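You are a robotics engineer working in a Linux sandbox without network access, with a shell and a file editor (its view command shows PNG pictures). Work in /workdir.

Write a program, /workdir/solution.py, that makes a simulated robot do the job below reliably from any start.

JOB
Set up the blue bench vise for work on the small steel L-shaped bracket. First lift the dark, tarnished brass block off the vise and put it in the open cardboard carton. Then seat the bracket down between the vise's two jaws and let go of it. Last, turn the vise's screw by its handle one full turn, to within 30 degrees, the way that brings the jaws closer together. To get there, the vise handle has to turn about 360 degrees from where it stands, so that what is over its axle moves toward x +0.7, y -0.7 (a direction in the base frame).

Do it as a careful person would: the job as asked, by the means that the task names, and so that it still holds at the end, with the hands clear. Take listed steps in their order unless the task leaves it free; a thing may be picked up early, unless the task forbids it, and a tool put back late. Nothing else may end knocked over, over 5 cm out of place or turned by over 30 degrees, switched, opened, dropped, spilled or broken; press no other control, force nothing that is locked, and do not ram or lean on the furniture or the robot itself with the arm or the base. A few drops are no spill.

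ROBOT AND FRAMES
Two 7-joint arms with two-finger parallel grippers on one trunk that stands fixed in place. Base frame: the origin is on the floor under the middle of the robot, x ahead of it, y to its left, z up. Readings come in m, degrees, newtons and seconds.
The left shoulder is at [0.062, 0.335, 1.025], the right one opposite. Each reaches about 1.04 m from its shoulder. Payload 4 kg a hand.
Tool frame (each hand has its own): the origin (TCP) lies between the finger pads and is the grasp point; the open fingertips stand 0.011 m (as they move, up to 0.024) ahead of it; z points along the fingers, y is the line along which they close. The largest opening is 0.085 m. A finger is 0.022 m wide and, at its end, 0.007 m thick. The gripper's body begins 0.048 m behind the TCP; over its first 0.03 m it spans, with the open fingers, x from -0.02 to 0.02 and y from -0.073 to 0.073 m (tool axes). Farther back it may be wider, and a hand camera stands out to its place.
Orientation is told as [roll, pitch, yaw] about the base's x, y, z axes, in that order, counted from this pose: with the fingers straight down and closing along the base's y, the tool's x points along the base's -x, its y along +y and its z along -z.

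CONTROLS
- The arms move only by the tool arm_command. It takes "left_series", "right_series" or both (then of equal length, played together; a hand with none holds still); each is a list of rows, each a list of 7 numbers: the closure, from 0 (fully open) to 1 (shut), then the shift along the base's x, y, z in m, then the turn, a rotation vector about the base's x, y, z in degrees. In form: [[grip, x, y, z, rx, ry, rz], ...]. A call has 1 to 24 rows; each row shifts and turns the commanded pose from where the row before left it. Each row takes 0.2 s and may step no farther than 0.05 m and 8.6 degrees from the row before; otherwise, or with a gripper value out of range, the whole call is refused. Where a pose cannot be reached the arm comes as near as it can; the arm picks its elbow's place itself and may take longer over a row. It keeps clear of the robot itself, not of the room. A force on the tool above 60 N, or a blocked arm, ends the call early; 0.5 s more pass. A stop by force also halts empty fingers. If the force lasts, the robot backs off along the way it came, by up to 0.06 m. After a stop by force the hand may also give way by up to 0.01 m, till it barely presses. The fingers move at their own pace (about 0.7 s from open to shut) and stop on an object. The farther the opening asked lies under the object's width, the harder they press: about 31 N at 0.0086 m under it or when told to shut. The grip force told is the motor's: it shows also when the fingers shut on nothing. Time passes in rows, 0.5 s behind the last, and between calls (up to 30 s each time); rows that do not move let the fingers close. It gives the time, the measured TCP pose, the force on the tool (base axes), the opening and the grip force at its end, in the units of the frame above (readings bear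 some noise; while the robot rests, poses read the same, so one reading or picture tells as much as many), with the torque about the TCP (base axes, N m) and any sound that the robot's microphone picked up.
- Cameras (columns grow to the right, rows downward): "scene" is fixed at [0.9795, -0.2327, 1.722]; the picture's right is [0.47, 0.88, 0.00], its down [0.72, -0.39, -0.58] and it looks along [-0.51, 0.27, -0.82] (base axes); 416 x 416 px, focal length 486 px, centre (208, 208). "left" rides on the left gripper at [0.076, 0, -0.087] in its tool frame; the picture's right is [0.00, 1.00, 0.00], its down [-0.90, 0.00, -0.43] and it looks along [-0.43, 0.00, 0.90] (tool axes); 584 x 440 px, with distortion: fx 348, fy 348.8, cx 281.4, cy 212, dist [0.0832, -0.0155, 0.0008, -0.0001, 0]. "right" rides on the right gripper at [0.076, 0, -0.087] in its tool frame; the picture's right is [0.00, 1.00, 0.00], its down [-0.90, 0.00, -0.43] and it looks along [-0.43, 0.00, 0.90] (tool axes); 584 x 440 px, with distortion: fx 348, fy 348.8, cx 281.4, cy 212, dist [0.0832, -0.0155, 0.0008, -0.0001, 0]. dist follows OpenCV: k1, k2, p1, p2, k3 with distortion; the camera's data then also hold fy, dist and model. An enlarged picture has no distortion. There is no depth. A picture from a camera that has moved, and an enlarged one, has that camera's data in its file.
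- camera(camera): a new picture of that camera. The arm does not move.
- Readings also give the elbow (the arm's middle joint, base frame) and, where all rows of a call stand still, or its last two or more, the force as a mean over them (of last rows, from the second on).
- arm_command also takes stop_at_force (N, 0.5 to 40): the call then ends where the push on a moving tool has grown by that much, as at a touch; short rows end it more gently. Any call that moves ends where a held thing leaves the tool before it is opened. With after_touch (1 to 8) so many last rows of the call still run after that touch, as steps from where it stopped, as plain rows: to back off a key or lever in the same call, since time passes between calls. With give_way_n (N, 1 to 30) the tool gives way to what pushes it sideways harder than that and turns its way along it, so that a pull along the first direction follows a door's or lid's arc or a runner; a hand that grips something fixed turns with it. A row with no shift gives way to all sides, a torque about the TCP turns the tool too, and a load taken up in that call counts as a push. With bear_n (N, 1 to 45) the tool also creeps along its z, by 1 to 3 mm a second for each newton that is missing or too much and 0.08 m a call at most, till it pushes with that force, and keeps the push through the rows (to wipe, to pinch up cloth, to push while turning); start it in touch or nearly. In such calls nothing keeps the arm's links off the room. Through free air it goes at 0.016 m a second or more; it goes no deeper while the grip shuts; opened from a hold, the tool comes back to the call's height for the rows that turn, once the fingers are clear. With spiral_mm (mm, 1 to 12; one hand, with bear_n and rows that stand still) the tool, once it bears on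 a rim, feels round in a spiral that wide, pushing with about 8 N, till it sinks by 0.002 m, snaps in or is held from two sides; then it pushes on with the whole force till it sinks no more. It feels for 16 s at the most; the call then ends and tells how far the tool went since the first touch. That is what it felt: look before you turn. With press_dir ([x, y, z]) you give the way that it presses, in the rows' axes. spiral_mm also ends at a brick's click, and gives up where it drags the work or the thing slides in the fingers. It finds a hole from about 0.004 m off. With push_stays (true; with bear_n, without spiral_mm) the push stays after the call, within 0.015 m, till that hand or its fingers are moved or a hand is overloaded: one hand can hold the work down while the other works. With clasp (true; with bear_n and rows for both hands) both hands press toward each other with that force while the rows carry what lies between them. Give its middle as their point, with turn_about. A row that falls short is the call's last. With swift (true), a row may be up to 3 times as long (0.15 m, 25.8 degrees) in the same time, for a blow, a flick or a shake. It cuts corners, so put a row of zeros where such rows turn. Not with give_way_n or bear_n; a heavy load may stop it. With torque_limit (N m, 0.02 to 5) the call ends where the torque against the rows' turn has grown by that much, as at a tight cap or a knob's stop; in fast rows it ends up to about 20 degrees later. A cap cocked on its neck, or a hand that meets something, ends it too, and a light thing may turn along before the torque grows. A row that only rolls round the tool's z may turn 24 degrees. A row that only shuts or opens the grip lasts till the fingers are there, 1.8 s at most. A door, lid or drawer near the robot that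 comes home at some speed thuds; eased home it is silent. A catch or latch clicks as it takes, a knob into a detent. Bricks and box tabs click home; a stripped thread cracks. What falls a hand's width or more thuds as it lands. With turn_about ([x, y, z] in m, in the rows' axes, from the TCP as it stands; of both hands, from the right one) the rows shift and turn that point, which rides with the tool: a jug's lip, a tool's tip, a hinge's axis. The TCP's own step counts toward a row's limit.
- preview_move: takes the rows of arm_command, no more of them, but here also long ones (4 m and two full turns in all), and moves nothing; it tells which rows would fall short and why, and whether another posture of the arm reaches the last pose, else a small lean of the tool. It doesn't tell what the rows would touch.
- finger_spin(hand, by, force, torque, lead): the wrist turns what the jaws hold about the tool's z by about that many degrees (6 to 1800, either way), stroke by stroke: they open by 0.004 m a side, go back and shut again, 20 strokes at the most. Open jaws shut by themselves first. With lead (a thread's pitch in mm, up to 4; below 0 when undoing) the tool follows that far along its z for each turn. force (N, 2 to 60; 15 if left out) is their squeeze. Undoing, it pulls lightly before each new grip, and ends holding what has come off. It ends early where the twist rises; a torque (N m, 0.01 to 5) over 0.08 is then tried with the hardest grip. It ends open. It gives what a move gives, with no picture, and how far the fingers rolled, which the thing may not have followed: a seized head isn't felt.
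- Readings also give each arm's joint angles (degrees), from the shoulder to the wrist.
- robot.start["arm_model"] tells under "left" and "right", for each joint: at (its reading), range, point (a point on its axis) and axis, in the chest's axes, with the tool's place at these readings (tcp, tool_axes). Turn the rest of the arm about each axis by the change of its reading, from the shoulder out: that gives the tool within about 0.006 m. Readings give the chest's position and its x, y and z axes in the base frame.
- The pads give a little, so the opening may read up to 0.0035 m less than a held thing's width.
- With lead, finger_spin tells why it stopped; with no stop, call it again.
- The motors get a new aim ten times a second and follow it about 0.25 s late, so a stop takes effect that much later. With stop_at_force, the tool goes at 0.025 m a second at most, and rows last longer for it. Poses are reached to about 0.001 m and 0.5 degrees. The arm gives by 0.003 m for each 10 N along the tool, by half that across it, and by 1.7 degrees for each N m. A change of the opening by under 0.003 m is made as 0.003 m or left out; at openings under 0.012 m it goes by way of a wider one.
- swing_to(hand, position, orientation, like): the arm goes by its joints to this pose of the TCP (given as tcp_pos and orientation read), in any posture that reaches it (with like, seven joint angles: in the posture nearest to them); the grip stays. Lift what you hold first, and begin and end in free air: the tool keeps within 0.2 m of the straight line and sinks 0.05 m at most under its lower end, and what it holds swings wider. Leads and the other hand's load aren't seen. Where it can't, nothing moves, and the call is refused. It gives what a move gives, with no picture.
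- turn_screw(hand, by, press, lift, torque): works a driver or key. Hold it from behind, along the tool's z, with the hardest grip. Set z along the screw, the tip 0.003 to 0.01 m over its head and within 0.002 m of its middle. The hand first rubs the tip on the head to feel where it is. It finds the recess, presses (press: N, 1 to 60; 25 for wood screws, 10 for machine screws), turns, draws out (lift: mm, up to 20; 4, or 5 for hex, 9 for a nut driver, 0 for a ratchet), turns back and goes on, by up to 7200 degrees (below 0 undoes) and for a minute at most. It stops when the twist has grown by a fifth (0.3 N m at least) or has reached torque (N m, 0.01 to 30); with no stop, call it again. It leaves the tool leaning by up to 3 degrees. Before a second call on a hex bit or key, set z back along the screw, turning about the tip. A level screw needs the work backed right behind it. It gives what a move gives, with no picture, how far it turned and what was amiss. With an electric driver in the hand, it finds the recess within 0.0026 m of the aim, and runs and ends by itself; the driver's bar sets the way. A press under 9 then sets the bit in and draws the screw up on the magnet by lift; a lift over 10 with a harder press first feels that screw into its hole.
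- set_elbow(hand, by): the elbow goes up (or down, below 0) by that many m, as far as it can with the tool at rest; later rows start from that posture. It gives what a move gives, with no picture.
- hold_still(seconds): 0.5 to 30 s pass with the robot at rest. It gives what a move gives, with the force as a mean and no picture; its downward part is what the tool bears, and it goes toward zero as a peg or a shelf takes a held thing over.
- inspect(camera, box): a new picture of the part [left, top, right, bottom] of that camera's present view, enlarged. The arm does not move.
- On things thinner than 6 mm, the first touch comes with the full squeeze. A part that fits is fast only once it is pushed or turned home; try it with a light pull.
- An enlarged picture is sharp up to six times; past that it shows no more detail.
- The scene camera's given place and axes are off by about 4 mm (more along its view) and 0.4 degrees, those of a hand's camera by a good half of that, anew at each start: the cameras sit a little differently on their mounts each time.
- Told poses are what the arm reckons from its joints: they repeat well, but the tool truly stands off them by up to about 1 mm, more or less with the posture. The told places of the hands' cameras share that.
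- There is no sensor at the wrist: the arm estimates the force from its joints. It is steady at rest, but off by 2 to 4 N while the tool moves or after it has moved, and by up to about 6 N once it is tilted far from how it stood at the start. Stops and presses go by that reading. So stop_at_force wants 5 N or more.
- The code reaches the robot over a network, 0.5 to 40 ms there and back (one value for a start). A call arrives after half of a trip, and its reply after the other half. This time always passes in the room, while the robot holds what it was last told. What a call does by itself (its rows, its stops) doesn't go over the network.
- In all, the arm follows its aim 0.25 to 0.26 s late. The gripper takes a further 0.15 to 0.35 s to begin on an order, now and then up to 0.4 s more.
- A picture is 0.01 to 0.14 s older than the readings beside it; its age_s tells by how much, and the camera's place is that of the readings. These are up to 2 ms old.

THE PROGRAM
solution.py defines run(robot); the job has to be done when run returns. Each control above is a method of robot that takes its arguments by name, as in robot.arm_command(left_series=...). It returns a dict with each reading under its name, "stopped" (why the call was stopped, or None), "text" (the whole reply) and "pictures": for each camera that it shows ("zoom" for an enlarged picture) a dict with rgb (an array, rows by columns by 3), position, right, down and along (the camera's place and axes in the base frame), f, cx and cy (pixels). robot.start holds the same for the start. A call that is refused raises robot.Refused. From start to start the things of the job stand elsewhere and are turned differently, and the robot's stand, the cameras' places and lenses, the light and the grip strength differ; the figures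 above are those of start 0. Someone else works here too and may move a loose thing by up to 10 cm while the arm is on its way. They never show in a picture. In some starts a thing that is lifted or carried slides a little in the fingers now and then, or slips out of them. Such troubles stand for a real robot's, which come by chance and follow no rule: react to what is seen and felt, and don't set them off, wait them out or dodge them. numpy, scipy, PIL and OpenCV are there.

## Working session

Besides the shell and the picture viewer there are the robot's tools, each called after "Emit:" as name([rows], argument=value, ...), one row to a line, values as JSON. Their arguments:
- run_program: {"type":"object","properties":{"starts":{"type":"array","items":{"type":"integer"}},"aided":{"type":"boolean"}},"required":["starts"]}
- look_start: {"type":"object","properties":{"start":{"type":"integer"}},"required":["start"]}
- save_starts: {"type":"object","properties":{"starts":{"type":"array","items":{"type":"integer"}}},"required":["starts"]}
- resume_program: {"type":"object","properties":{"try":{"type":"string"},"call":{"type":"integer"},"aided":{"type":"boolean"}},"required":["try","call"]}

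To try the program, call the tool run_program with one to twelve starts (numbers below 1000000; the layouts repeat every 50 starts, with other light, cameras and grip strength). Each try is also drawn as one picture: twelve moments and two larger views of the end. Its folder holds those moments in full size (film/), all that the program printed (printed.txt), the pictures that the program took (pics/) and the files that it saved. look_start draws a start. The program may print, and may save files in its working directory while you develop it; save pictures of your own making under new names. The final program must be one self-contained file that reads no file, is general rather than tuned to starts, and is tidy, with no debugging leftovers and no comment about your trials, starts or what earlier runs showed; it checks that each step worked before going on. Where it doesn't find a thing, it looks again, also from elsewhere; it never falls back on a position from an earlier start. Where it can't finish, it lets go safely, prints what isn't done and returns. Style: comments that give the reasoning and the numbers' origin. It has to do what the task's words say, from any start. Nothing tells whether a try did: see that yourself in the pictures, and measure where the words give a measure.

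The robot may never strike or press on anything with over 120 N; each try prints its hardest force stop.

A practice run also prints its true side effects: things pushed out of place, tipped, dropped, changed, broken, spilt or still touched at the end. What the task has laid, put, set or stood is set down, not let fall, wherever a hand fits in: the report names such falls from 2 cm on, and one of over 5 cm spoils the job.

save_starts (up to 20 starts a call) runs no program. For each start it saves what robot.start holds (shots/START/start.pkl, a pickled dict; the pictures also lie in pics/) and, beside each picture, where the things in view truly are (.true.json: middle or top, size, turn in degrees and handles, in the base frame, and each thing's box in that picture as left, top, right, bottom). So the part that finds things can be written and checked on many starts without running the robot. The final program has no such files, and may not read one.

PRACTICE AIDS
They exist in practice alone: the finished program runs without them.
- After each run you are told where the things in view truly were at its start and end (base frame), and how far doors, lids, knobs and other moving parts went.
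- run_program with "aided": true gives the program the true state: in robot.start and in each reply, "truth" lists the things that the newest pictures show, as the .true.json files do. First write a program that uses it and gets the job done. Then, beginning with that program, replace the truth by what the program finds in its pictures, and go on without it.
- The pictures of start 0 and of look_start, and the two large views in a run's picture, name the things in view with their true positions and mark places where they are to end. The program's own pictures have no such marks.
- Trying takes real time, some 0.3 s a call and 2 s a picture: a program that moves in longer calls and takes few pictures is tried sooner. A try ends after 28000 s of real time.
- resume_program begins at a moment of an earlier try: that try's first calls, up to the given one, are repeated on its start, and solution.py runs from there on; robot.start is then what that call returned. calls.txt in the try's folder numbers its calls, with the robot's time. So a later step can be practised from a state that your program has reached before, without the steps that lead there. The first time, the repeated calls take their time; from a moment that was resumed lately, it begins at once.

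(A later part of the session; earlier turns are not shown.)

View /workdir/dev/m.png

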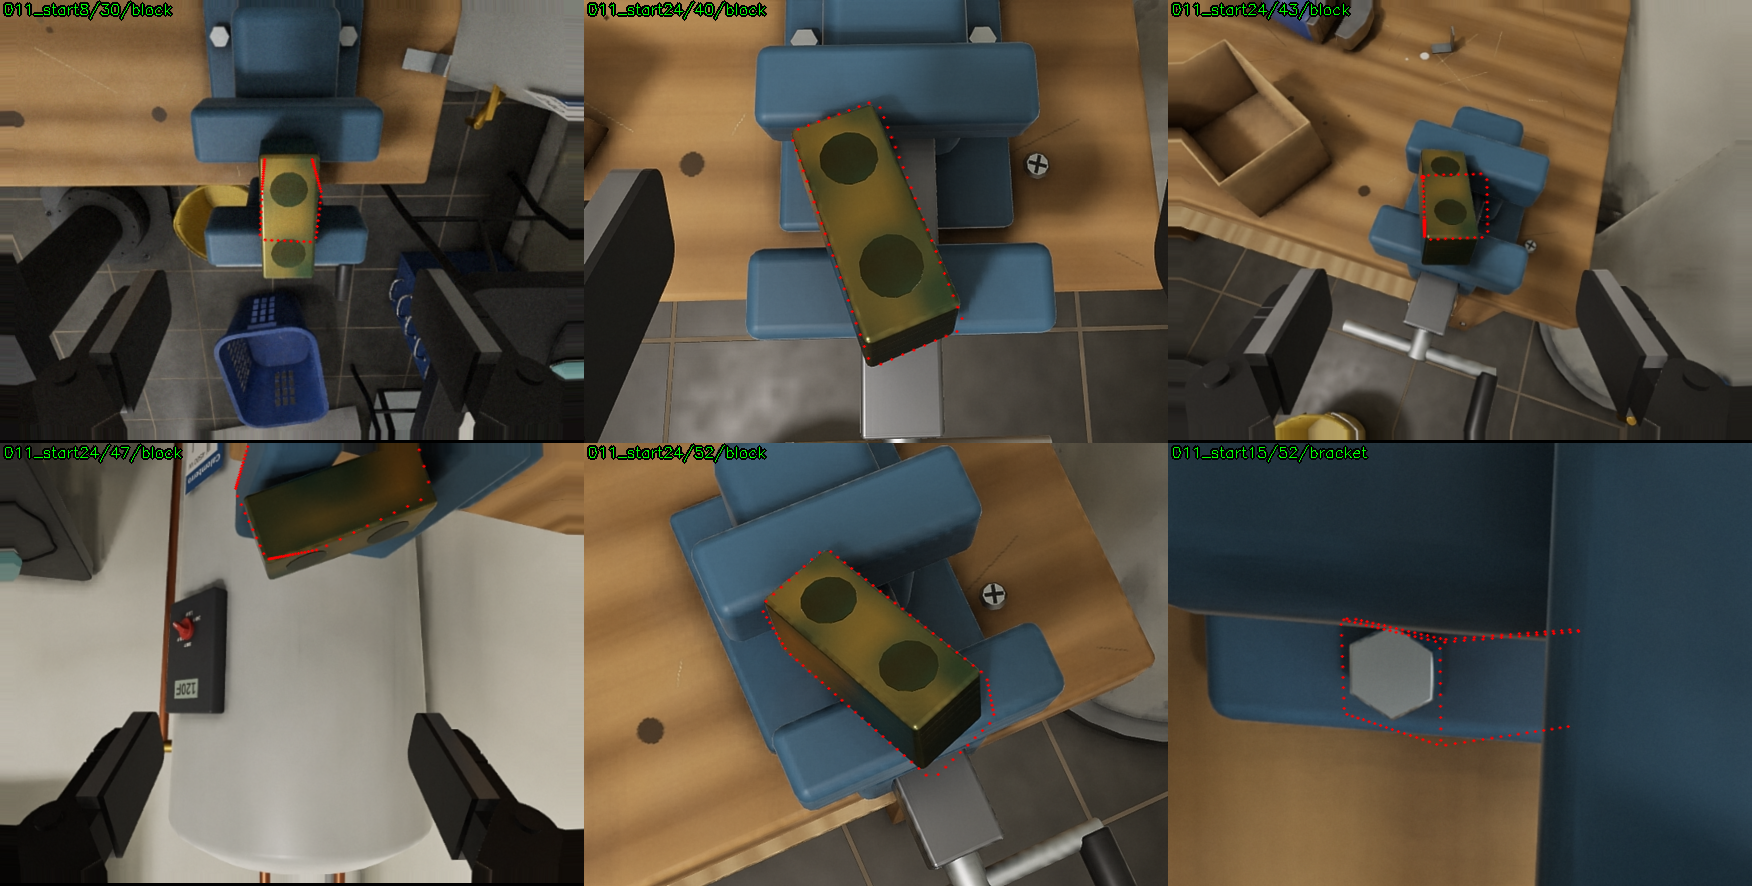

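```bash
cd /workdir && ls && wc -l src/*.py && cat src/a_geom.py src/b_shapes.py
```

```text
dev
pics
runs
shots
solution.py
src
src_old
start0
  157 src/a_geom.py
   88 src/b_shapes.py
  188 src/c_see.py
  318 src/d_plan.py
  122 src/e_arms.py
  346 src/f_scene.py
  350 src/g_job.py
 1569 total
import contextlib
import itertools

import cv2
import numpy as np
from scipy.spatial.transform import Rotation

MM = 0.001
X, Y, Z = np.eye(3)


# ---------------------------------------------------------------- geometry
# A pose is a 4 x 4 matrix; most functions also take stacks of them. A shape is an array of boxes
# (x0, x1, y0, y1, z0, z1, edge radius), and a solid is a pair (pose, shape).

def shape(*boxes):
    """Boxes given in mm, with or without an edge radius."""
    return np.array([(*box, 0)[:7] for box in boxes], float) * MM


def unit(v):
    return v / (np.linalg.norm(v, axis=-1, keepdims=True) + 1e-12)


def shift(v):
    v = np.asarray(v, float)
    pose = np.tile(np.eye(4), (*v.shape[:-1], 1, 1))
    pose[..., :3, 3] = v
    return pose


def turn(rotvec):
    """Rotation by a rotation vector in degrees."""
    rotvec = np.asarray(rotvec, float)
    pose = shift(np.zeros_like(rotvec))
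    pose[..., :3, :3] = Rotation.from_rotvec(rotvec, degrees=True).as_matrix()
    return pose


def turned(pose, rotvec):
    """The pose turned on the spot, about the base's axes."""
    result = turn(rotvec) @ pose
    result[..., :3, 3] = pose[..., :3, 3]
    return result


def inverse(pose):
    result = shift(-np.einsum("...ji,...j->...i", pose[..., :3, :3], pose[..., :3, 3]))
    result[..., :3, :3] = np.swapaxes(pose[..., :3, :3], -1, -2)
    return result


def place_of(pose):
    return pose[..., :3, 3]


def rotvec_between(a, b):
    change = b[..., :3, :3] @ np.swapaxes(a[..., :3, :3], -1, -2)
    return Rotation.from_matrix(change).as_rotvec(degrees=True)


def distance(a, b):
    return np.linalg.norm(place_of(a) - place_of(b), axis=-1)


def angle_between(a, b):
    return np.degrees(np.arccos(np.clip((unit(a) * unit(b)).sum(-1), -1, 1)))


def line(a, b, step, wind=0):
    """Poses from after a up to b, at most step and 8 degrees apart (a row may turn 8.6). The
    tool's z swings the shortest way, and the tool rolls about it, with wind extra turns."""
    swing = unit(np.cross(a[:3, 2], b[:3, 2])) * angle_between(a[:3, 2], b[:3, 2])
    rest = inverse(turn(swing) @ a) @ b
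    roll = np.degrees(np.arctan2(rest[1, 0], rest[0, 0])) + 360 * wind
    count = 1 + int(max(distance(a, b) / step, np.linalg.norm([*swing, roll]) / 8))
    shares = np.arange(1, count + 1)[:, None] / count
    poses = turn(shares * swing) @ a @ turn(shares * roll * Z)
    poses[:, :3, 3] = place_of(a) + shares * (place_of(b) - place_of(a))
    return poses


def apply(pose, points):
    return points @ np.swapaxes(pose[..., :3, :3], -1, -2) + pose[..., None, :3, 3]


def corners(boxes):
    return np.array([c for box in boxes for c in itertools.product(*box[:6].reshape(3, 2))])


def grid(*axes):
    return np.stack(np.meshgrid(*axes, indexing="ij"), -1).reshape(-1, len(axes))


def inside(boxes, points):
    points = points[:, None]
    return ((points > boxes[:, 0:6:2]) & (points < boxes[:, 1:6:2])).all(2).any(1)


def skin(boxes, spacing):
    """Points spread over the faces of a shape, and their normals."""
    points, normals = [], []
    for box, normal in itertools.product(boxes, [X, Y, Z, -X, -Y, -Z]):
        half = (box[1:6:2] - box[0:6:2]) / 2
        flat = np.where(normal, 0, np.maximum(half - box[6], 0))
        face = grid(*[np.linspace(-h, h, 3 + 2 * int(2 * h / spacing))[1::2] for h in flat])
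        face += box[0:6:2] + half + normal * half
        face = face[~inside(boxes, face + 0.1 * MM * normal)]
        points += list(face)
        normals += [normal] * len(face)
    return np.array(points), np.array(normals)


def hidden(eye, points, solids):
    """Which points a solid hides from the eye, or each from its own eye (slab test). The boxes are
    shrunk a little, so that a point on a box's own surface stays visible."""
    result = np.zeros(len(points), bool)
    for pose, boxes in solids:
        start = apply(inverse(pose), eye.reshape(-1, 3))[:, None]
        ray = apply(inverse(pose), points)[:, None] - start + 1e-12
        shrink = 0.2 * MM + 0.4 * boxes[:, 6:]
        a, b = (boxes[:, 0:6:2] + shrink - start) / ray, (boxes[:, 1:6:2] - shrink - start) / ray
        enter, leave = np.minimum(a, b).max(2), np.maximum(a, b).min(2)
        result |= ((enter < leave) & (enter < 1) & (leave > 0)).any(1)
    return result


def gap(boxes, poses, solids, enough=0.007):
    """Least distance from the shape, at each pose, to the solids; below 0 where they overlap, and
    no more than enough. Two boxes are apart along one of their six axes or their cross products."""
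    def middle_and_half(b):
        return (b[:, 1:6:2] + b[:, 0:6:2]) / 2, (b[:, 1:6:2] - b[:, 0:6:2]) / 2

    middle, half = middle_and_half(boxes)
    least = np.full(len(poses), enough)
    for pose, others in solids:
        rows = np.moveaxis((inverse(pose) @ poses)[:, :3], 0, 1)
        centres = rows[..., :3] @ middle.T + rows[..., 3:]
        extents = np.abs(rows[..., :3]) @ half.T
        low, high = centres - extents, centres + extents
        lowest, highest = low.min((1, 2)), high.max((1, 2))
        for centre, size in zip(*middle_and_half(others)):
            start, end = centre - size - enough, centre + size + enough
            if (lowest > end).any() or (highest < start).any():
                continue
            i, j = np.nonzero(((low < end[:, None, None]) & (high > start[:, None, None])).all(0))
            r, own, off = rows[:, i, :3].transpose(0, 2, 1), half[j].T, centres[:, i, j]
            off, a, size = off - centre[:, None], np.abs(r), size[:, None]
            after, before = [1, 2, 0], [2, 0, 1]
            crossed = (np.abs(off[before, None] * r[after] - off[after, None] * r[before])
                       - size[after, None] * a[before] - size[before, None] * a[after]
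                       - own[after] * a[:, before] - own[before] * a[:, after] - 1e-6)
            apart = np.vstack([np.abs(off) - size - extents[:, i, j],
                               np.abs((off[:, None] * r).sum(0)) - own - (size[:, None] * a).sum(0),
                               *crossed / np.sqrt(np.maximum(1 - a ** 2, 1e-9))])
            np.minimum.at(least, i, apart.max(0))
    return least


# ---------------------------------------------------------------- the things and the hand
# Sizes are in mm, measured in calibrated pictures.

# The vise's frame lies on the bench under the middle of the gap; y runs along the screw, away from
# the handle, and z up.
VISE_BODY = shape((-50, 50, 20, 50, 76, 110, 4),       # fixed jaw
                  (-30, 30, 25, 97, 0, 82, 10),        # its pillar
                  (-56, 56, -10, 110, 0, 14, 3))       # base plate
VISE_SLIDE = shape((-50, 50, -48, -20, 76, 110, 4),    # moving jaw
                   (-30, 30, -48, -23, 17, 85, 12),    # its foot
                   (-15, 15, -86, 30, 43, 71, 2))      # the beam, which is the floor of the gap
PLATE_TOP, BEAM_TOP, PILLAR_TOP, JAW_TOP = 14 * MM, 71 * MM, 82 * MM, 110 * MM
# The crank's frame lies where its bar crosses the axle, with x toward the knob.
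AXLE = np.array([0, -100, 33]) * MM
CRANK = shape((-60, 60, -5, 5, -5, 5, 5), (47, 63, -48, -1, -8, 8, 8))
KNOB = np.array([55, -32, 0]) * MM    # where to hold it: the fingertips then miss the bar by 6 mm
KNOB_WIDTH, KNOB_CLEAR = 16 * MM, 40 * MM    # the fingers' opening on it, and to come and go
SCREW_PITCH = 5 * MM

# The carton's frame lies on the bench; those of the block and the bracket in their middles.
CARTON = shape((-62.5, 62.5, -42.5, -39.5, 0, 70), (-62.5, 62.5, 39.5, 42.5, 0, 70),
               (-62.5, -59.5, -39.5, 39.5, 0, 70), (59.5, 62.5, -39.5, 39.5, 0, 70),
               (-59.5, 59.5, -39.5, 39.5, 0, 3))
CARTON_FLOOR, CARTON_TOP = 3 * MM, 70 * MM
BLOCK = shape((-14, 14, -35, 35, -14, 14, 1))
BRACKET = shape((-7, 7, -12.5, 12.5, -12.5, -10.5), (-7, 7, -12.5, -10.5, -10.5, 12.5))
# In the vise's frame, as it is bolted down: the bench, and the cabinets along its back.
FURNITURE = shape((-1500, 1500, -40, 1000, -40, 0), (-1500, 1500, 400, 1000, 0, 800))

OPEN = 85 * MM
PAD_HALF_WIDTH = 11 * MM
FINGER_BOXES = 11    # so many boxes of the hand's shape, up to the knuckles, show in its camera
HAND_CAMERA = shift([0.076, 0, -0.087]) @ turn(-Y * 25.5)    # looks along its z, with -x down


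def crank_poses(vise, angles):
    """A positive angle turns the top of the crank to the right and draws the jaw in."""
    return (vise @ shift(AXLE + np.multiply.outer(angles / 360 * SCREW_PITCH, Y))
            @ turn(np.multiply.outer(angles, Y)))


def knob_places(vise, angles):
    """Poses at the knob that keep the vise's orientation."""
    return crank_poses(vise, angles) @ shift(KNOB) @ turn(np.multiply.outer(-angles, Y))


def fingertip(width):
    """How far the tips stand ahead of the TCP: they swing on 57.5 mm links, 11 mm when open."""
    return (np.sqrt(57.5 ** 2 - (width / 2 / MM - 5.5) ** 2) - 33) * MM


def hand_shape(width, opening=0):
    """The hand in the tool frame, with all that the fingers sweep from width to a wider opening."""
    inner, outer, tip = width / 2 / MM, max(width, opening) / 2 / MM, fingertip(width) / MM
    span = max(66, outer + 31)
    finger = [(-11, 11, inner, outer + 7, tip - 38, tip),                      # pad
              (-7.5, 7.5, inner + 7, outer + 13.5, tip - 44, tip - 5),         # its backing
              (-19.5, 19.5, inner * 0.9, outer + 14, -52, tip - 38),           # inner link
              (-13.5, 13.5, inner + 14, outer + 31, -52, tip - 44),            # outer link
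              (-13.5, 13.5, inner + 14, span, -54, tip - 62)]                  # and its elbow
    mirrored = [(x0, x1, -y1, -y0, z0, z1) for x0, x1, y0, y1, z0, z1 in finger]
    return shape(*finger, *mirrored,
                 (-20, 20, -span, span, -92, -48),                             # knuckles
                 (-40, 40, -42, 42, -300, -88), (-58, -35, -18, 18, -130, -85),    # body, plug
                 (40, 88, -48, 48, -180, -130), (40, 100, -16, 16, -122, -78))     # cameras


class Hold:
    """A way to pinch a thing: along which axis, and which of its boxes. Enough is the share of
    those boxes that should lie between the pads."""

    def __init__(self, boxes, axis, enough):
        self.axis, self.enough = axis, enough
        self.points = np.vstack([grid(*np.linspace(box[0:6:2], box[1:6:2], 9)[1::2].T)
                                 for box in boxes])
        self.middle = self.points.mean(0)
        self.width = np.ptp(corners(boxes) @ axis)
        # 9 mm a side cover the error of sight. 4 mm a side let go, but under 12 mm the gripper
        # goes by way of a wider opening, which a tight place has no room for.
        self.wide = min(self.width + 18 * MM, OPEN)
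        self.loose = max(self.width + 8 * MM, 14 * MM)


# Each of these lies in the same way on every face that can be down; the first is the usual one.
BLOCK_HOLDS = [Hold(BLOCK, X, 0.2), Hold(BLOCK, Z, 0.2), Hold(BLOCK, Y, 0.5)]
BRACKET_HOLDS = [Hold(BRACKET, X, 0.4), Hold(BRACKET[1:], Y, 0.75), Hold(BRACKET[:1], Z, 0.75)]
```

```bash
cd /workdir && cat src/c_see.py
```

```text
# ---------------------------------------------------------------- seeing

CIRCLE = turn(np.outer(np.arange(0, 360, 20), Z))[:, :2, 0]


class Outline:
    """Points along the edges of a shape."""

    def __init__(self, boxes, spacing):
        self.boxes = boxes
        rows = []
        for box, axis in itertools.product(boxes, range(3)):
            radius = box[6]
            core = box[:6].reshape(3, 2) + [radius, -radius]
            count = round((core[axis, 1] - core[axis, 0]) / spacing)
            along, first, second = np.roll(np.eye(3), -axis, 0)
            for i, j, k in itertools.product((0, 1), (0, 1), range(count)):
                point = (along * np.interp(k + 0.5, (0, count), core[axis])
                         + first * core[(axis + 1) % 3, i] + second * core[(axis + 2) % 3, j])
                rows.append((point, along, first * (2 * i - 1), second * (2 * j - 1), [radius] * 3))
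        rows = np.array(rows)
        # Only outer edges, which have one of the four quadrants round them filled, show reliably.
        filled = sum(inside(boxes, rows[:, 0] + 0.1 * MM * (a * rows[:, 2] + b * rows[:, 3]))
                     for a in (1, -1) for b in (1, -1))
        self.rows = rows[(filled == 1) | (rows[:, 4, 0] > 0)]

    def seen(self, view, pose):
        """The edge points (and directions, both in the shape's frame) that face the view. A rounded
        edge shows only as a contour, one radius out from the box's core."""
        points, along, first, second, radius = self.rows.transpose(1, 0, 2)
        ray = points - apply(inverse(pose), view.eye[None])
        outward = unit(np.cross(ray, along))
        outward *= np.sign((outward * (first + second)).sum(1, keepdims=True))
        contour = (ray * first).sum(1) * (ray * second).sum(1) < 0
        points = points + outward * radius
        keep = contour | (radius[:, 0] == 0)
        keep[keep] = ~hidden(view.eye, apply(pose, points[keep]), [(pose, self.boxes)])
        return points[keep], along[keep]


class View:
    """A picture with its camera, and for each edge direction the distance to the nearest edge."""
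    BINS = 12

    def __init__(self, picture, eye_error=np.zeros(3), cover=()):
        self.rgb, self.f = picture["rgb"], picture["f"]
        self.centre = np.array([picture["cx"], picture["cy"]]) - 0.5    # pixel middles are whole
        if "dist" in picture:
            def matrix(fy):
                return np.array([[self.f, 0, self.centre[0]], [0, fy, self.centre[1]], [0, 0, 1]])
            maps = cv2.initUndistortRectifyMap(matrix(picture["fy"]), np.array(picture["dist"]), None,
                                               matrix(self.f), self.rgb.shape[1::-1], cv2.CV_32FC1)
            self.rgb = cv2.remap(self.rgb, *maps, cv2.INTER_LINEAR, borderMode=cv2.BORDER_REPLICATE)
        self.eye = np.array(picture["position"]) + eye_error
        self.axes = np.array([picture["right"], picture["down"], picture["along"]])
        self.size = np.array(self.rgb.shape[1::-1])
        self.cover = list(cover)    # the solids that ride with the camera: fingers, then load
        # In logarithms an edge is as strong in the shade as in the light; the 12 damps the grain.
        self.log = cv2.GaussianBlur(np.log(self.rgb.astype(np.float32) + 12), (0, 0), 1.0)
        self.edge_distance = self._edge_distances()
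        # Warmth (red over blue), greenness and brightness.
        self.tint = self.log @ np.float32([[1, -1, 1 / 3], [0, 2, 1 / 3], [-1, -1, 1 / 3]])

    def _edge_distances(self):
        def slopes(image):
            return [cv2.Sobel(image, cv2.CV_32F, *order) / 8 for order in ((1, 0), (0, 1))]

        dx, dy = slopes(self.log)
        # Shadows and wood grain are soft: they are as steep in a blurred picture as in the sharp.
        sharp = np.hypot(dx, dy) - np.hypot(*slopes(cv2.GaussianBlur(self.log, (0, 0), 3)))
        strongest = np.hypot(dx, dy).argmax(2)[..., None]
        dx, dy, sharp = (np.take_along_axis(d, strongest, 2)[..., 0] for d in (dx, dy, sharp))
        # The camera's grain is alike in all greys, so in logarithms it grows toward the dark. Most
        # pixels show only grain, and an edge must be twice as steep.
        brightness = np.exp(self.log).mean(2)
        grain = np.quantile(np.hypot(dx, dy) * brightness, 0.3) / brightness
        scale = 1000 / np.maximum(2 * grain, 0.02)
        edges = cv2.Canny((dx * scale).astype(np.int16), (dy * scale).astype(np.int16),
                          1000, 1500, L2gradient=True) > 0
        edges &= sharp > 0.012
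        facing = np.arctan2(dy, dx) / np.pi * self.BINS
        layers = []
        for k in range(self.BINS):
            near = np.abs((facing - k + self.BINS / 2) % self.BINS - self.BINS / 2) < 1.2
            layers.append(cv2.distanceTransform((~(edges & near)).astype(np.uint8), cv2.DIST_L2, 5))
        return np.minimum(np.vstack(layers), 1000)

    def project(self, points):
        local = (points - self.eye) @ self.axes.T
        return self.centre + self.f * local[..., :2] / np.maximum(local[..., 2:], 0.01)

    def shows(self, points):
        pixels = self.project(points)
        return ((pixels > 2) & (pixels < self.size - 3)).all(-1)

    def mask(self, colour):
        return cv2.inRange(self.tint, *zip(*colour)) // 255

    def pixels(self, image, pixels):
        """The image's values at these pixels; zero outside it."""
        within = np.clip(pixels.round(), 0, self.size - 1)
        values = image[within[..., 1].astype(int), within[..., 0].astype(int)]
        return values * (np.abs(within - pixels) < 1).all(-1)

    def sample(self, image, points):
        return self.pixels(image, self.project(points))

    def ring(self, image, middles, radius):
        """The image's mean on a ring round each middle, square to the view."""
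        return self.sample(image, middles[..., None, :] + CIRCLE @ self.axes[:2] * radius).mean(-1)

    def rim(self, image, points, margin):
        """The image's mean just outside the silhouette of these points."""
        pixels = self.project(points)
        middle = pixels.mean(0)
        reach = ((pixels - middle) @ CIRCLE.T).max(0)
        reach += 1 + margin * self.f / np.linalg.norm(points[0] - self.eye)
        return self.pixels(image, middle + CIRCLE * reach[:, None]).mean()

    def blank(self, image, solids):
        """Set the image to zero where these solids show."""
        for pose, boxes in solids:
            for pixels in self.project(apply(pose, corners(boxes))).reshape(-1, 8, 2):
                cv2.fillConvexPoly(image, cv2.convexHull(pixels.round().astype(np.int32)), 0)
        return image

    def support(self, points, along, poses, tolerance):
        """For each pose, how many of the edge points fall on a picture edge of their direction,
        and how many lie in the picture. The tolerance is in m, but never finer than the pixels."""
        world = apply(poses, points)
        pixels = self.project(world)
        middle = len(poses) // 2
        step = self.project(apply(poses[middle], points + along * MM)) - pixels[middle]
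        layer = np.round(np.arctan2(step[:, 0], -step[:, 1]) / np.pi * self.BINS) % self.BINS
        within = ((pixels >= 0) & (pixels <= self.size - 1)).all(-1)
        pixels[..., 1] += layer * self.size[1]
        off = cv2.remap(self.edge_distance, pixels.astype(np.float32), None, cv2.INTER_LINEAR)
        spread = np.hypot(0.8, tolerance * self.f / np.linalg.norm(world[middle, 0] - self.eye))
        return (within * np.exp(-0.5 * (off / spread) ** 2)).sum(1), within.sum(1)


def match(outline, view, poses, tolerance, others=(), least=0.5):
    """The share of the outline that the view bears out, for poses that are much alike. What other
    solids hide doesn't count; but at least a given share should show, since a few lucky points
    prove nothing."""
    pose = poses[len(poses) // 2]
    points, along = outline.seen(view, pose)
    free = ~hidden(view.eye, apply(pose, points), others)
    if not free.any():
        return np.zeros(len(poses))
    found, expected = view.support(points[free], along[free], poses, tolerance)
    return found / np.maximum(expected, least * len(points))


def refine(outline, view, pose, slides, spins, coarse, others=(), bind=lambda poses: poses):
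    """Climb to the best match, sliding along and turning about the given axes (base frame), with a
    tolerance that halves from coarse to 0.3 mm. Bind may hold the poses to some condition."""
    lever = np.linalg.norm(outline.rows[:, 0], axis=1).mean()
    moves = grid(*[(-1, 0, 1)] * (len(slides) + len(spins)))
    slide = moves[:, :len(slides)] @ np.reshape(slides, (-1, 3))
    spin = np.degrees(moves[:, len(slides):] @ np.reshape(spins, (-1, 3)) / lever)
    stay = len(moves) // 2
    for tolerance in np.geomspace(coarse, 0.3 * MM, 1 + round(np.log2(coarse / 0.3 / MM))):
        for _ in range(10):
            poses = bind(shift(slide * tolerance * 0.7) @ turned(pose, spin * tolerance * 0.7))
            scores = match(outline, view, poses, tolerance, others)
            if scores.max() <= scores[stay] + 1e-3:
                break
            pose = poses[scores.argmax()]
    return pose


def mount_error(view, tool):
    """How far a hand camera truly sits from its told place, in the tool's axes, judged by where it
    shows the open pads. Their edges (mm): the grey side strip's four, and the rubber's far two."""
    ends = np.array([((11.7, 43.7, -27.4), (11.7, 43.7, 6.6)), ((11.7, 49, -27.4), (11.7, 49, 6.6)),
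                     ((11.7, 43.7, -27.4), (11.7, 49, -27.4)), ((11.7, 43.7, 6.6), (11.7, 49, 6.6)),
                     ((-10.3, 42.5, -27.4), (-10.3, 42.5, 7)), ((-7, 42.5, 10), (9, 42.5, 10))]) * MM
    ends = np.vstack([ends, ends * [1, -1, 1]])
    points = np.linspace(ends[:, 0], ends[:, 1], 17)[1::2].reshape(-1, 3)
    along = np.tile(unit(ends[:, 1] - ends[:, 0]), (8, 1))
    offset = np.zeros(3)
    for step, tolerance in ((1.2 * MM, 0.8 * MM), (0.2 * MM, 0.2 * MM)):
        offsets = offset + grid(*[np.arange(-7, 8) * step] * 3)
        offset = offsets[view.support(points, along, tool @ shift(offsets), tolerance)[0].argmax()]
    return -offset
```

```bash
cd /workdir && cat src/d_plan.py src/e_arms.py
```

```text
# ---------------------------------------------------------------- planning
# Every choice is scored by a sum of costs. Each is 0 up to a good value and 1 at its limit, and
# soars past that; so a sum under FEASIBLE has no limit broken by more than a hair.

FEASIBLE = 10
SIDES = {"left": 1, "right": -1}
UPPER_ARM, FOREARM, WRIST_TO_TCP = 0.4208, 0.3143, 0.3095    # from the arm model's joint points
SHOULDER = np.array([0.06, 0.335, 1.025])
STRIDE = 0.025    # of a row in free air: 0.125 m/s
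RANDOM = np.random.default_rng(0)


def beyond(value, good, limit):
    share = np.maximum((value - good) / (limit - good), 0)
    return np.minimum(share, 1) ** 2 + 20 * np.maximum(share - 1, 0)


def other_side(side):
    return "left" if side == "right" else "right"


def shoulder(side):
    return SHOULDER * [1, SIDES[side], 1]


def parked(side):
    """Beside the trunk, out of the other arm's way, with the wrist in the middle of its range."""
    outward = turn(Z * 50 * SIDES[side])
    return shift(shoulder(side)) @ outward @ shift([0.33, 0, 0.2]) @ turn(X * 180)


def strain(side, tools):
    """Cost of these tool poses to the arm, with its elbow up. It spans 0.735 m when straight;
    its wrist bends by 117 degrees at most and rolls by 175."""
    fingers, camera_side = tools[..., :3, 2], tools[..., :3, 0]
    to_wrist = place_of(tools) - WRIST_TO_TCP * fingers - shoulder(side)
    span = np.linalg.norm(to_wrist, axis=-1, keepdims=True)
    out = to_wrist / span
    up = unit(Z - out * out[..., 2:])
    along = np.minimum((UPPER_ARM ** 2 - FOREARM ** 2 + span ** 2) / (2 * span), UPPER_ARM)
    forearm = unit(to_wrist - along * out - np.sqrt(UPPER_ARM ** 2 - along ** 2) * up)
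    bend = angle_between(forearm, fingers)
    roll = angle_between(camera_side, unit(np.cross(np.cross(fingers, forearm), fingers)))
    # A wrist that is straight or bent upward flips over on the way.
    droop = (np.cross(forearm, fingers) * np.cross(up, out)).sum(-1)
    return (beyond(span[..., 0], 0.70, 0.73) + beyond(span[..., 0], 0.38, 0.28)
            + beyond(bend, 100, 114) + beyond(roll, 80, 165) + 2 * beyond(droop, 0.35, -0.35)
            + 0.5 * beyond(angle_between(fingers, -Z), 10, 75))


def detour(a, b):
    return 4 * distance(a, b) + np.linalg.norm(rotvec_between(a, b), axis=-1) / 90


def evolve(cost, spread, families=24, brood=60, rounds=40):
    """The genes of least cost. The best of many random draws each found a family, whose children
    scatter the way its best children went, and so follow narrow valleys (as in CMA-ES). Poor
    families die out. A gene whose spread is 0 is a choice, drawn once from 0 to 1."""
    spread = np.array(spread, float)
    size = len(spread)
    genes = np.where(spread > 0, RANDOM.normal(size=(3000, size)) * spread,
                     RANDOM.random((3000, size)))
    costs = cost(genes)
    founders = np.argsort(costs)[:families]
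    best, least = genes[founders], costs[founders]
    middle, scatter = best, np.tile(0.5 * np.eye(size), (families, 1, 1))
    for alive in np.geomspace(families, 2, rounds).round().astype(int):
        keep = np.argsort(least)[:alive]
        best, least, middle, scatter = best[keep], least[keep], middle[keep], scatter[keep]
        steps = RANDOM.normal(size=(alive, brood, size)) @ np.linalg.cholesky(scatter).mT
        genes = middle[:, None] + steps * spread
        costs = cost(genes.reshape(-1, size)).reshape(alive, brood)
        family, order = np.arange(alive), np.argsort(costs)
        better = costs.min(1) < least
        best[better], least[better] = genes[family, order[:, 0]][better], costs.min(1)[better]
        elite = steps[family[:, None], order[:, :brood // 7]]
        middle = middle + elite.mean(1) * spread
        scatter = 0.6 * scatter + 0.4 * elite.mT @ elite / (brood // 7)
    return best[[least.argmin()]]


class Site:
    """A level place on its owner to lay a thing: the thing's middle within room (x, y) of the
    place's, square to it within about skew degrees, behind walls of some height."""

    def __init__(self, owner, middle, room, skew, walls):
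        self.owner, self.middle, self.room = owner, np.array(middle), np.array(room)
        self.skew, self.walls = skew, walls

    def frame(self):
        return self.owner.pose @ shift(self.middle)

    def spread(self):
        return [*self.room / 2, 0, self.skew, 0]

    def poses(self, thing, genes):
        """Genes: x, y, quarter turns, skew, and which face is down."""
        rest = (genes[:, 4] * len(thing.rest_costs)).astype(int)
        poses = turn(np.outer(90 * np.floor(4 * genes[:, 2]) + genes[:, 3], Z)) @ thing.rests[rest]
        poses[:, :2, 3] = genes[:, :2]
        cost = 0.5 * beyond(np.abs(genes[:, :2]), 0, self.room).sum(1) + thing.rest_costs[rest]
        return self.frame() @ thing.standing(poses), cost


class Move:
    """One way into a place and out again: the tool's pose there, and the shift out to free air."""

    def __init__(self, side, hold, grasp, tool, way, cost):
        self.side, self.hold, self.grasp = side, hold, grasp    # the tool in the thing's frame
        self.tool, self.way, self.cost = tool, way, cost

    def raised(self):
        return shift(self.way) @ self.tool

    def first(self):
        return Move(self.side, self.hold, self.grasp[0], self.tool[0], self.way[0], self.cost[0])


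class Planner:
    """Chooses grasps, placings, viewpoints and paths among the solids of a scene."""
    # Genes: which way round, pitch about the closing line, shift across and along the fingers,
    # two angles of misalignment, and the slant of the way out.
    PICK = [0, 35, 8 * MM, 6 * MM, 3, 3, 0.4]
    # Genes after those of the site: two angles of tilt, and the slant of the way out.
    PLACE = [7, 7, 0.4]

    def __init__(self, scene, arms):
        self.scene, self.arms = scene, arms
        self.failures = []    # tool poses at which something went wrong

    def solids(self, side, without=None):
        idle_hand = parked(other_side(side)), shape((-100, 140, -120, 120, -400, 50))
        vise = self.scene.vise.pose
        return self.scene.solids(without) + [idle_hand] + ([] if vise is None else [(vise, FURNITURE)])

    def change_of_hands(self, side):
        return 0.4 * (self.arms.active == other_side(side))

    def repetition(self, tools):
        """What went wrong once is better tried in another way, by some 15 degrees or more."""
        return sum(np.exp(-(detour(failure, tools) / 0.17) ** 2) for failure in self.failures)

    def access(self, side, thing, hold, grasp, tool, slant, rise, opening, slack=0.0):
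        """The way out is straight up, or slanted toward the fingers' own line."""
        slant = np.clip(slant, 0, 1)[:, None]
        way = unit((1 - slant) * Z - slant * tool[:, :3, 2])
        way *= rise / np.maximum(way[:, 2:], 0.5)
        hand, solids = hand_shape(hold.width, opening), self.solids(side, thing)
        cost = strain(side, tool) + strain(side, shift(way) @ tool) + 0.5 * slant[:, 0]
        cost += self.scene.clutter.cost(apply(tool, corners(hand)))
        cost += self.repetition(tool) + self.repetition(shift(way) @ tool)

        def least_gap(boxes, poses, shares):
            steps = np.vstack([shift(way * share) @ poses for share in shares])
            return gap(boxes, steps, solids).reshape(len(shares), -1).min(0)

        # The thing itself is meant to touch the floor, so its way is checked from just above it.
        least = np.minimum(least_gap(hand, tool, (0, 0.3, 0.65)),
                           least_gap(thing.boxes, tool @ inverse(grasp), (0.12, 0.5)) + slack)
        return Move(side, hold, grasp, tool, way, cost + 2 * beyond(least, 6 * MM, 1 * MM))

    def reach_for(self, side, thing, hold, grasp, tool, slant):
        # Slack: a thing may well lie against something before it is picked up.
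        return self.access(side, thing, hold, grasp, tool, slant, 0.06, hold.wide, slack=5 * MM)

    def pick(self, side, thing, hold, poses, genes):
        closing = np.where(genes[:, :1] > 0.5, hold.axis, -hold.axis)
        fingers = unit(np.cross(closing, np.cross(closing, poses[..., 2, :3] + 1e-4)))
        tip = fingertip(hold.width)
        grasp = shift(np.tile(hold.middle, (len(genes), 1)))
        grasp[:, :3, :3] = np.stack([np.cross(closing, fingers), closing, fingers], 2)
        grasp = grasp @ turn(np.outer(genes[:, 1], Y))
        grasp = grasp @ shift(np.outer(genes[:, 2], X) + np.outer(genes[:, 3] - tip, Z))
        # The closing pads square the thing up, so at the end of its reach the hand may come askew.
        tool = poses @ grasp @ turn(np.outer(genes[:, 4], X) + np.outer(genes[:, 5], Z))
        move = self.reach_for(side, thing, hold, grasp, tool, genes[:, 6])
        move.cost += 4 * beyond(np.hypot(genes[:, 4], genes[:, 5]), 0, 13)

        x, _, z = apply(inverse(grasp), hold.points).T
        depth = np.minimum(PAD_HALF_WIDTH - np.abs(x), tip - z)
        between = np.clip(0.5 + depth / (6 * MM), 0, 1).mean(0)
        move.cost += 2 * beyond(between / hold.enough, 1, 0.4) + beyond(depth.max(0), 6 * MM, 0)
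        move.cost += beyond(np.abs(genes[:, 2]), 0, 30 * MM)    # off its middle, a thing twists
        to_thing = gap(hand_shape(hold.wide), inverse(poses) @ tool, [(np.eye(4), thing.boxes)])
        move.cost += 2 * beyond(to_thing, 5 * MM, 2 * MM)
        return move

    def place(self, side, thing, hold, grasp, site, genes):
        """A thing set down at a tilt of up to 22 degrees rocks flat: that is half of what would
        tip the block or the bracket over."""
        poses, cost = site.poses(thing, genes)
        tilt = np.c_[genes[:, 5:7], np.zeros(len(genes))]
        tilted = thing.standing(turned(poses, tilt), site.frame()[2, 3])
        rise = max(site.walls + 0.02, 0.06)
        move = self.access(side, thing, hold, grasp, tilted @ grasp, genes[:, 7], rise, hold.loose)
        move.cost += cost + 2 * beyond(np.linalg.norm(tilt, axis=1), 0, 22)
        move.cost += beyond(tilted[:, 2, 3] - poses[:, 2, 3], 0, 9 * MM)
        flat_gap = gap(thing.boxes, shift(Z * 0.01) @ poses, self.solids(side, thing))
        move.cost += beyond(flat_gap, 5 * MM, 1.5 * MM)
        return move, poses

    def best_placing(self, site):
        """The best placing of the load as it is held; of like ones, the nearest."""
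        side, load = self.arms.active, self.arms.load
        now = self.arms.pose(side)

        def placing(genes):
            grasp = np.tile(load.grasp, (len(genes), 1, 1))
            return self.place(side, load.thing, load.hold, grasp, site, genes)[0]

        def cost(genes):
            move = placing(genes)
            return move.cost + detour(now, move.raised())

        return placing(evolve(cost, site.spread() + self.PLACE)).first()

    def best_transfer(self, thing, site, source=None, afterwards=None):
        """The best pick and placing, from where the thing lies or from anywhere on a source site.
        Afterwards is a pick that has to be possible once the thing has been laid down."""
        first, second = len(self.PICK), len(self.PICK) + len(site.spread() + self.PLACE)

        def transfer(genes, side, hold):
            poses, cost = source.poses(thing, genes[:, second:]) if source else (thing.pose, 0)
            pick = self.pick(side, thing, hold, poses, genes)
            place, laid = self.place(side, thing, hold, pick.grasp, site, genes[:, first:])
            pick.cost += cost
            if afterwards:
                grasp = np.tile(afterwards.grasp, (len(genes), 1, 1))
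                place.cost += self.reach_for(afterwards.side, thing, afterwards.hold, grasp,
                                             laid @ grasp, np.zeros(len(genes))).cost
            return pick, place

        spread = self.PICK + site.spread() + self.PLACE + (source.spread() if source else [])
        lying = thing.rests[0] if source else thing.pose
        plans = []
        for side, hold in itertools.product(SIDES, thing.holds):
            if abs(lying[2, :3] @ hold.axis) < 0.75:    # the pads can't close from top and bottom
                genes = evolve(lambda g: sum(m.cost for m in transfer(g, side, hold)), spread)
                plans.append([move.first() for move in transfer(genes, side, hold)])
        return min(plans, key=lambda plan: plan[0].cost + plan[1].cost + self.change_of_hands(plan[0].side))

    def free_air(self, side, tools):
        """Cost of passing near things: 25 mm cover what a moving arm cuts off its corners."""
        hand, load = self.arms.shape(side), self.arms.load
        room = gap(hand, tools, self.solids(side, load and load.thing), enough=25 * MM)
        return (2 * beyond(room, 25 * MM, 4 * MM)
                + self.scene.clutter.cost(apply(tools, corners(hand)) - Z * 15 * MM))

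    def over_floor(self, tools):
        """A load stays over the bench, where it could be picked up again if it fell."""
        if not self.arms.load:
            return 0
        return 2 * beyond((inverse(self.scene.vise.pose) @ tools)[:, 1, 3], 0, -0.1)

    def best_view(self, thing, points, away, direction):
        """The hand and tool pose whose camera shows these points of a thing best, from about that
        far away and in about that direction."""
        target, load = points.mean(0), self.arms.load
        # The target sits above the picture's middle, clear of the fingers and their load.
        offset = np.array([-0.35 if load else -0.1, 0, -1])

        def viewing(genes):
            cameras = shift(target) @ turn(np.c_[genes[:, :2], np.zeros(len(genes))])
            cameras = cameras @ turn(np.outer(genes[:, 2], Z)) @ turn(X * 180)
            return cameras @ shift(np.outer(away + genes[:, 3], offset))

        def cost(genes, side):
            cameras = viewing(genes)
            tools = cameras @ inverse(HAND_CAMERA)
            unseen = hidden(np.repeat(place_of(cameras), len(points), 0),
                            np.tile(points, (len(genes), 1)), self.scene.others(thing))
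            return (2 * strain(side, tools) + self.free_air(side, tools) + self.over_floor(tools)
                    + 2 * beyond(angle_between(target - place_of(cameras), direction), 0, 60)
                    + beyond(np.abs(genes[:, 3]), 0, away / 2) + self.repetition(tools)
                    + 0.1 * detour(self.arms.pose(side), tools) + self.change_of_hands(side)
                    + 5 * unseen.reshape(len(genes), -1).mean(1))

        found = [(side, evolve(lambda g: cost(g, side), [25, 25, 90, away / 5], 6, 40, 15))
                 for side in ([self.arms.active] if load else SIDES)]
        side, genes = min(found, key=lambda pair: cost(pair[1], pair[0])[0])
        return side, viewing(genes)[0] @ inverse(HAND_CAMERA)

    def paths(self, side, start, goal):
        """Ways from start to goal, best first, each with its cost of passing near things. They
        run straight, or higher, or drawn in toward the shoulder, and roll either way round."""
        top = max(start[2, 3], goal[2, 3])
        ways = []
        for wind, lift, level, draw in itertools.product(
                (0, -1, 1), (0, 0.02, 0.05, 0.1, 0.18), (False, True), (0, 0.06, 0.15)):
            a, b = (shift(Z * (lift + level * (top - end[2, 3]))
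                          + draw * unit((shoulder(side) - place_of(end)) * [1, 1, 0])) @ end
                    for end in (start, goal))
            # The pause at each corner lets the arm, which lags by a row, get there.
            poses = np.vstack([line(start, a, STRIDE), a[None], line(a, b, STRIDE, wind), b[None],
                               line(b, goal, STRIDE)])
            near = self.free_air(side, poses)
            cost = near + strain(side, poses) + self.over_floor(poses)
            ways.append((cost.max() + 2 * cost.mean() + 0.05 * len(poses), near.max(), poses))
        return [way[1:] for way in sorted(ways, key=lambda way: way[0])]

    def best_cranking(self, side, angles):
        """The tool pose that holds the knob, relative to the knob's place. The tool keeps its
        orientation while the knob turns between the pads, and leans to stay clear of the bar."""
        hand = hand_shape(KNOB_WIDTH, KNOB_CLEAR)
        vise = self.scene.vise.pose
        swept = (vise @ shift(AXLE), shape((-60, 60, -5, 5, -60, 60)))
        solids = self.solids(side, self.scene.crank) + [swept]
        leans = grid(np.arange(-40, 41, 5), np.arange(-25, 26, 5))    # sideways, and to the front
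        # The pads' middle lies 5 mm ahead of the TCP.
        holds = (turn(np.outer(leans[:, 0], Y)) @ turn(np.outer(230 + leans[:, 1], X))
                 @ turn(-90 * Z) @ shift(-5 * MM * Z))
        costs = [strain(side, tools) + 2 * beyond(gap(hand, tools, solids), 6 * MM, 2 * MM)
                 + self.scene.clutter.cost(apply(tools, corners(hand)))
                 for tools in knob_places(vise, angles)[:, None] @ holds]
        cost = np.max(costs, 0) + beyond(np.abs(leans), 0, np.array([45, 30])).sum(1)
        return cost.min() + self.change_of_hands(side), side, holds[cost.argmin()]


# ---------------------------------------------------------------- the robot

DOWN = np.diag([-1, 1, -1])    # the tool's axes at the orientation (0, 0, 0)
PARKED_JOINTS = np.array([-50, 4, 0, 70, 0, 106, 0])    # of either arm, with the elbow straight up


class Failed(Exception):
    """A step did not work; whoever catches this looks again and has another go."""


class Lost(Failed):
    """The thing is no longer between the fingers."""


class Load:
    """A thing in the fingers. The grasp is the tool's pose in the thing's frame."""

    def __init__(self, thing, hold, grasp):
        self.thing, self.hold, self.grasp = thing, hold, grasp


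class Arms:
    """The robot's controls in terms of poses. One hand works at a time."""

    def __init__(self, robot):
        self.robot, self.readings = robot, robot.start
        self.closure = dict.fromkeys(SIDES, 0.0)
        self.active = None    # the hand that is away from its parking place
        self.load = None      # what that hand holds
        self.mount_error = {side: mount_error(View(robot.start["pictures"][side]), self.pose(side))
                            for side in SIDES}

    def pose(self, side):
        pose = shift(self.readings[side + "_tcp_pos"])
        angles = Rotation.from_euler("xyz", self.readings[side + "_orientation"], degrees=True)
        pose[:3, :3] = angles.as_matrix() @ DOWN
        return pose

    def width(self, side):
        return float(np.clip(self.readings[side + "_gripper_width"], 0, OPEN))

    def shape(self, side):
        """The hand with its load, in the tool frame."""
        hand = hand_shape(self.width(side))
        if not self.load:
            return hand
        points = apply(inverse(self.load.grasp), self.load.thing.corners)
        return np.vstack([hand, np.r_[np.c_[points.min(0), points.max(0)].ravel(), 0]])

    def rows(self, side, poses):
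        poses = np.vstack([self.pose(side)[None], poses])
        return np.c_[np.full(len(poses) - 1, self.closure[side]), np.diff(place_of(poses), axis=0),
                     rotvec_between(poses[:-1], poses[1:])].tolist()

    def reaches(self, side, poses):
        # A preview takes 24 rows at most, but long ones.
        picked = np.unique(np.linspace(0, len(poses) - 1, 24).round().astype(int))
        reply = self.robot.preview_move(**{side + "_series": self.rows(side, poses[picked])})
        return "fall short" not in reply["text"]

    def follow(self, side, poses, **guard):
        """Move through the poses. Tells whether something stopped the hand."""
        rows = self.rows(side, poses)
        for i in range(0, len(rows), 24):
            self.readings = self.robot.arm_command(**{side + "_series": rows[i:i + 24]}, **guard)
            self.check_load(side)
            if self.readings["stopped"]:
                return True
        return False

    def check_load(self, side):
        """The thinnest hold is 2 mm; empty fingers read 0."""
        if not self.load:
            return
        thing = self.load.thing
        thing.pose = self.pose(side) @ inverse(self.load.grasp)
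        if "left the" in (self.readings["stopped"] or "") or self.width(side) < 0.6 * MM:
            self.load = None
            raise Lost(f"the {thing.name} slipped out of the fingers")

    def go(self, side, goal, step=STRIDE, **guard):
        return self.follow(side, line(self.pose(side), goal, step), **guard)

    def wound(self, side):
        """The arm has a joint to spare, and moves near the shoulder wind its first three up: the
        first toward its end at 175 degrees, the second over backward. The elbow then sinks."""
        first, second, third = self.readings[side + "_joint angles"][:3]
        return abs(first) > 140 or second < -10 or abs(third) > 85

    def unwind(self, side):
        """Swing to the parking place, in the middle of the joints' ranges. If that is refused,
        the arm goes on as it stands."""
        off = np.abs(self.readings[side + "_joint angles"] - PARKED_JOINTS).max()
        if off > 25 or distance(self.pose(side), parked(side)) > 0.02:
            angles = Rotation.from_matrix(parked(side)[:3, :3] @ DOWN).as_euler("xyz", degrees=True)
            with contextlib.suppress(self.robot.Refused):
                self.readings = self.robot.swing_to(
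                    hand=side, position=place_of(parked(side)).tolist(),
                    orientation=angles.tolist(), like=PARKED_JOINTS.tolist())
            self.check_load(side)

    def open_to(self, side, width):
        closure = 1 - width / OPEN
        if closure != self.closure[side]:
            self.closure[side] = closure
            self.follow(side, self.pose(side)[None])

    def view(self, camera, box=None):
        if box is None:
            reply = self.robot.camera(camera=camera)
        else:
            reply = self.robot.inspect(camera=camera, box=box)
        picture, = reply["pictures"].values()
        if camera not in SIDES:
            return View(picture)
        tool = self.pose(camera)
        cover = [(tool, hand_shape(self.width(camera))[:FINGER_BOXES])]
        if self.load:
            cover.append((self.load.thing.pose, self.load.thing.boxes))
        return View(picture, tool[:3, :3] @ self.mount_error[camera], cover)
```

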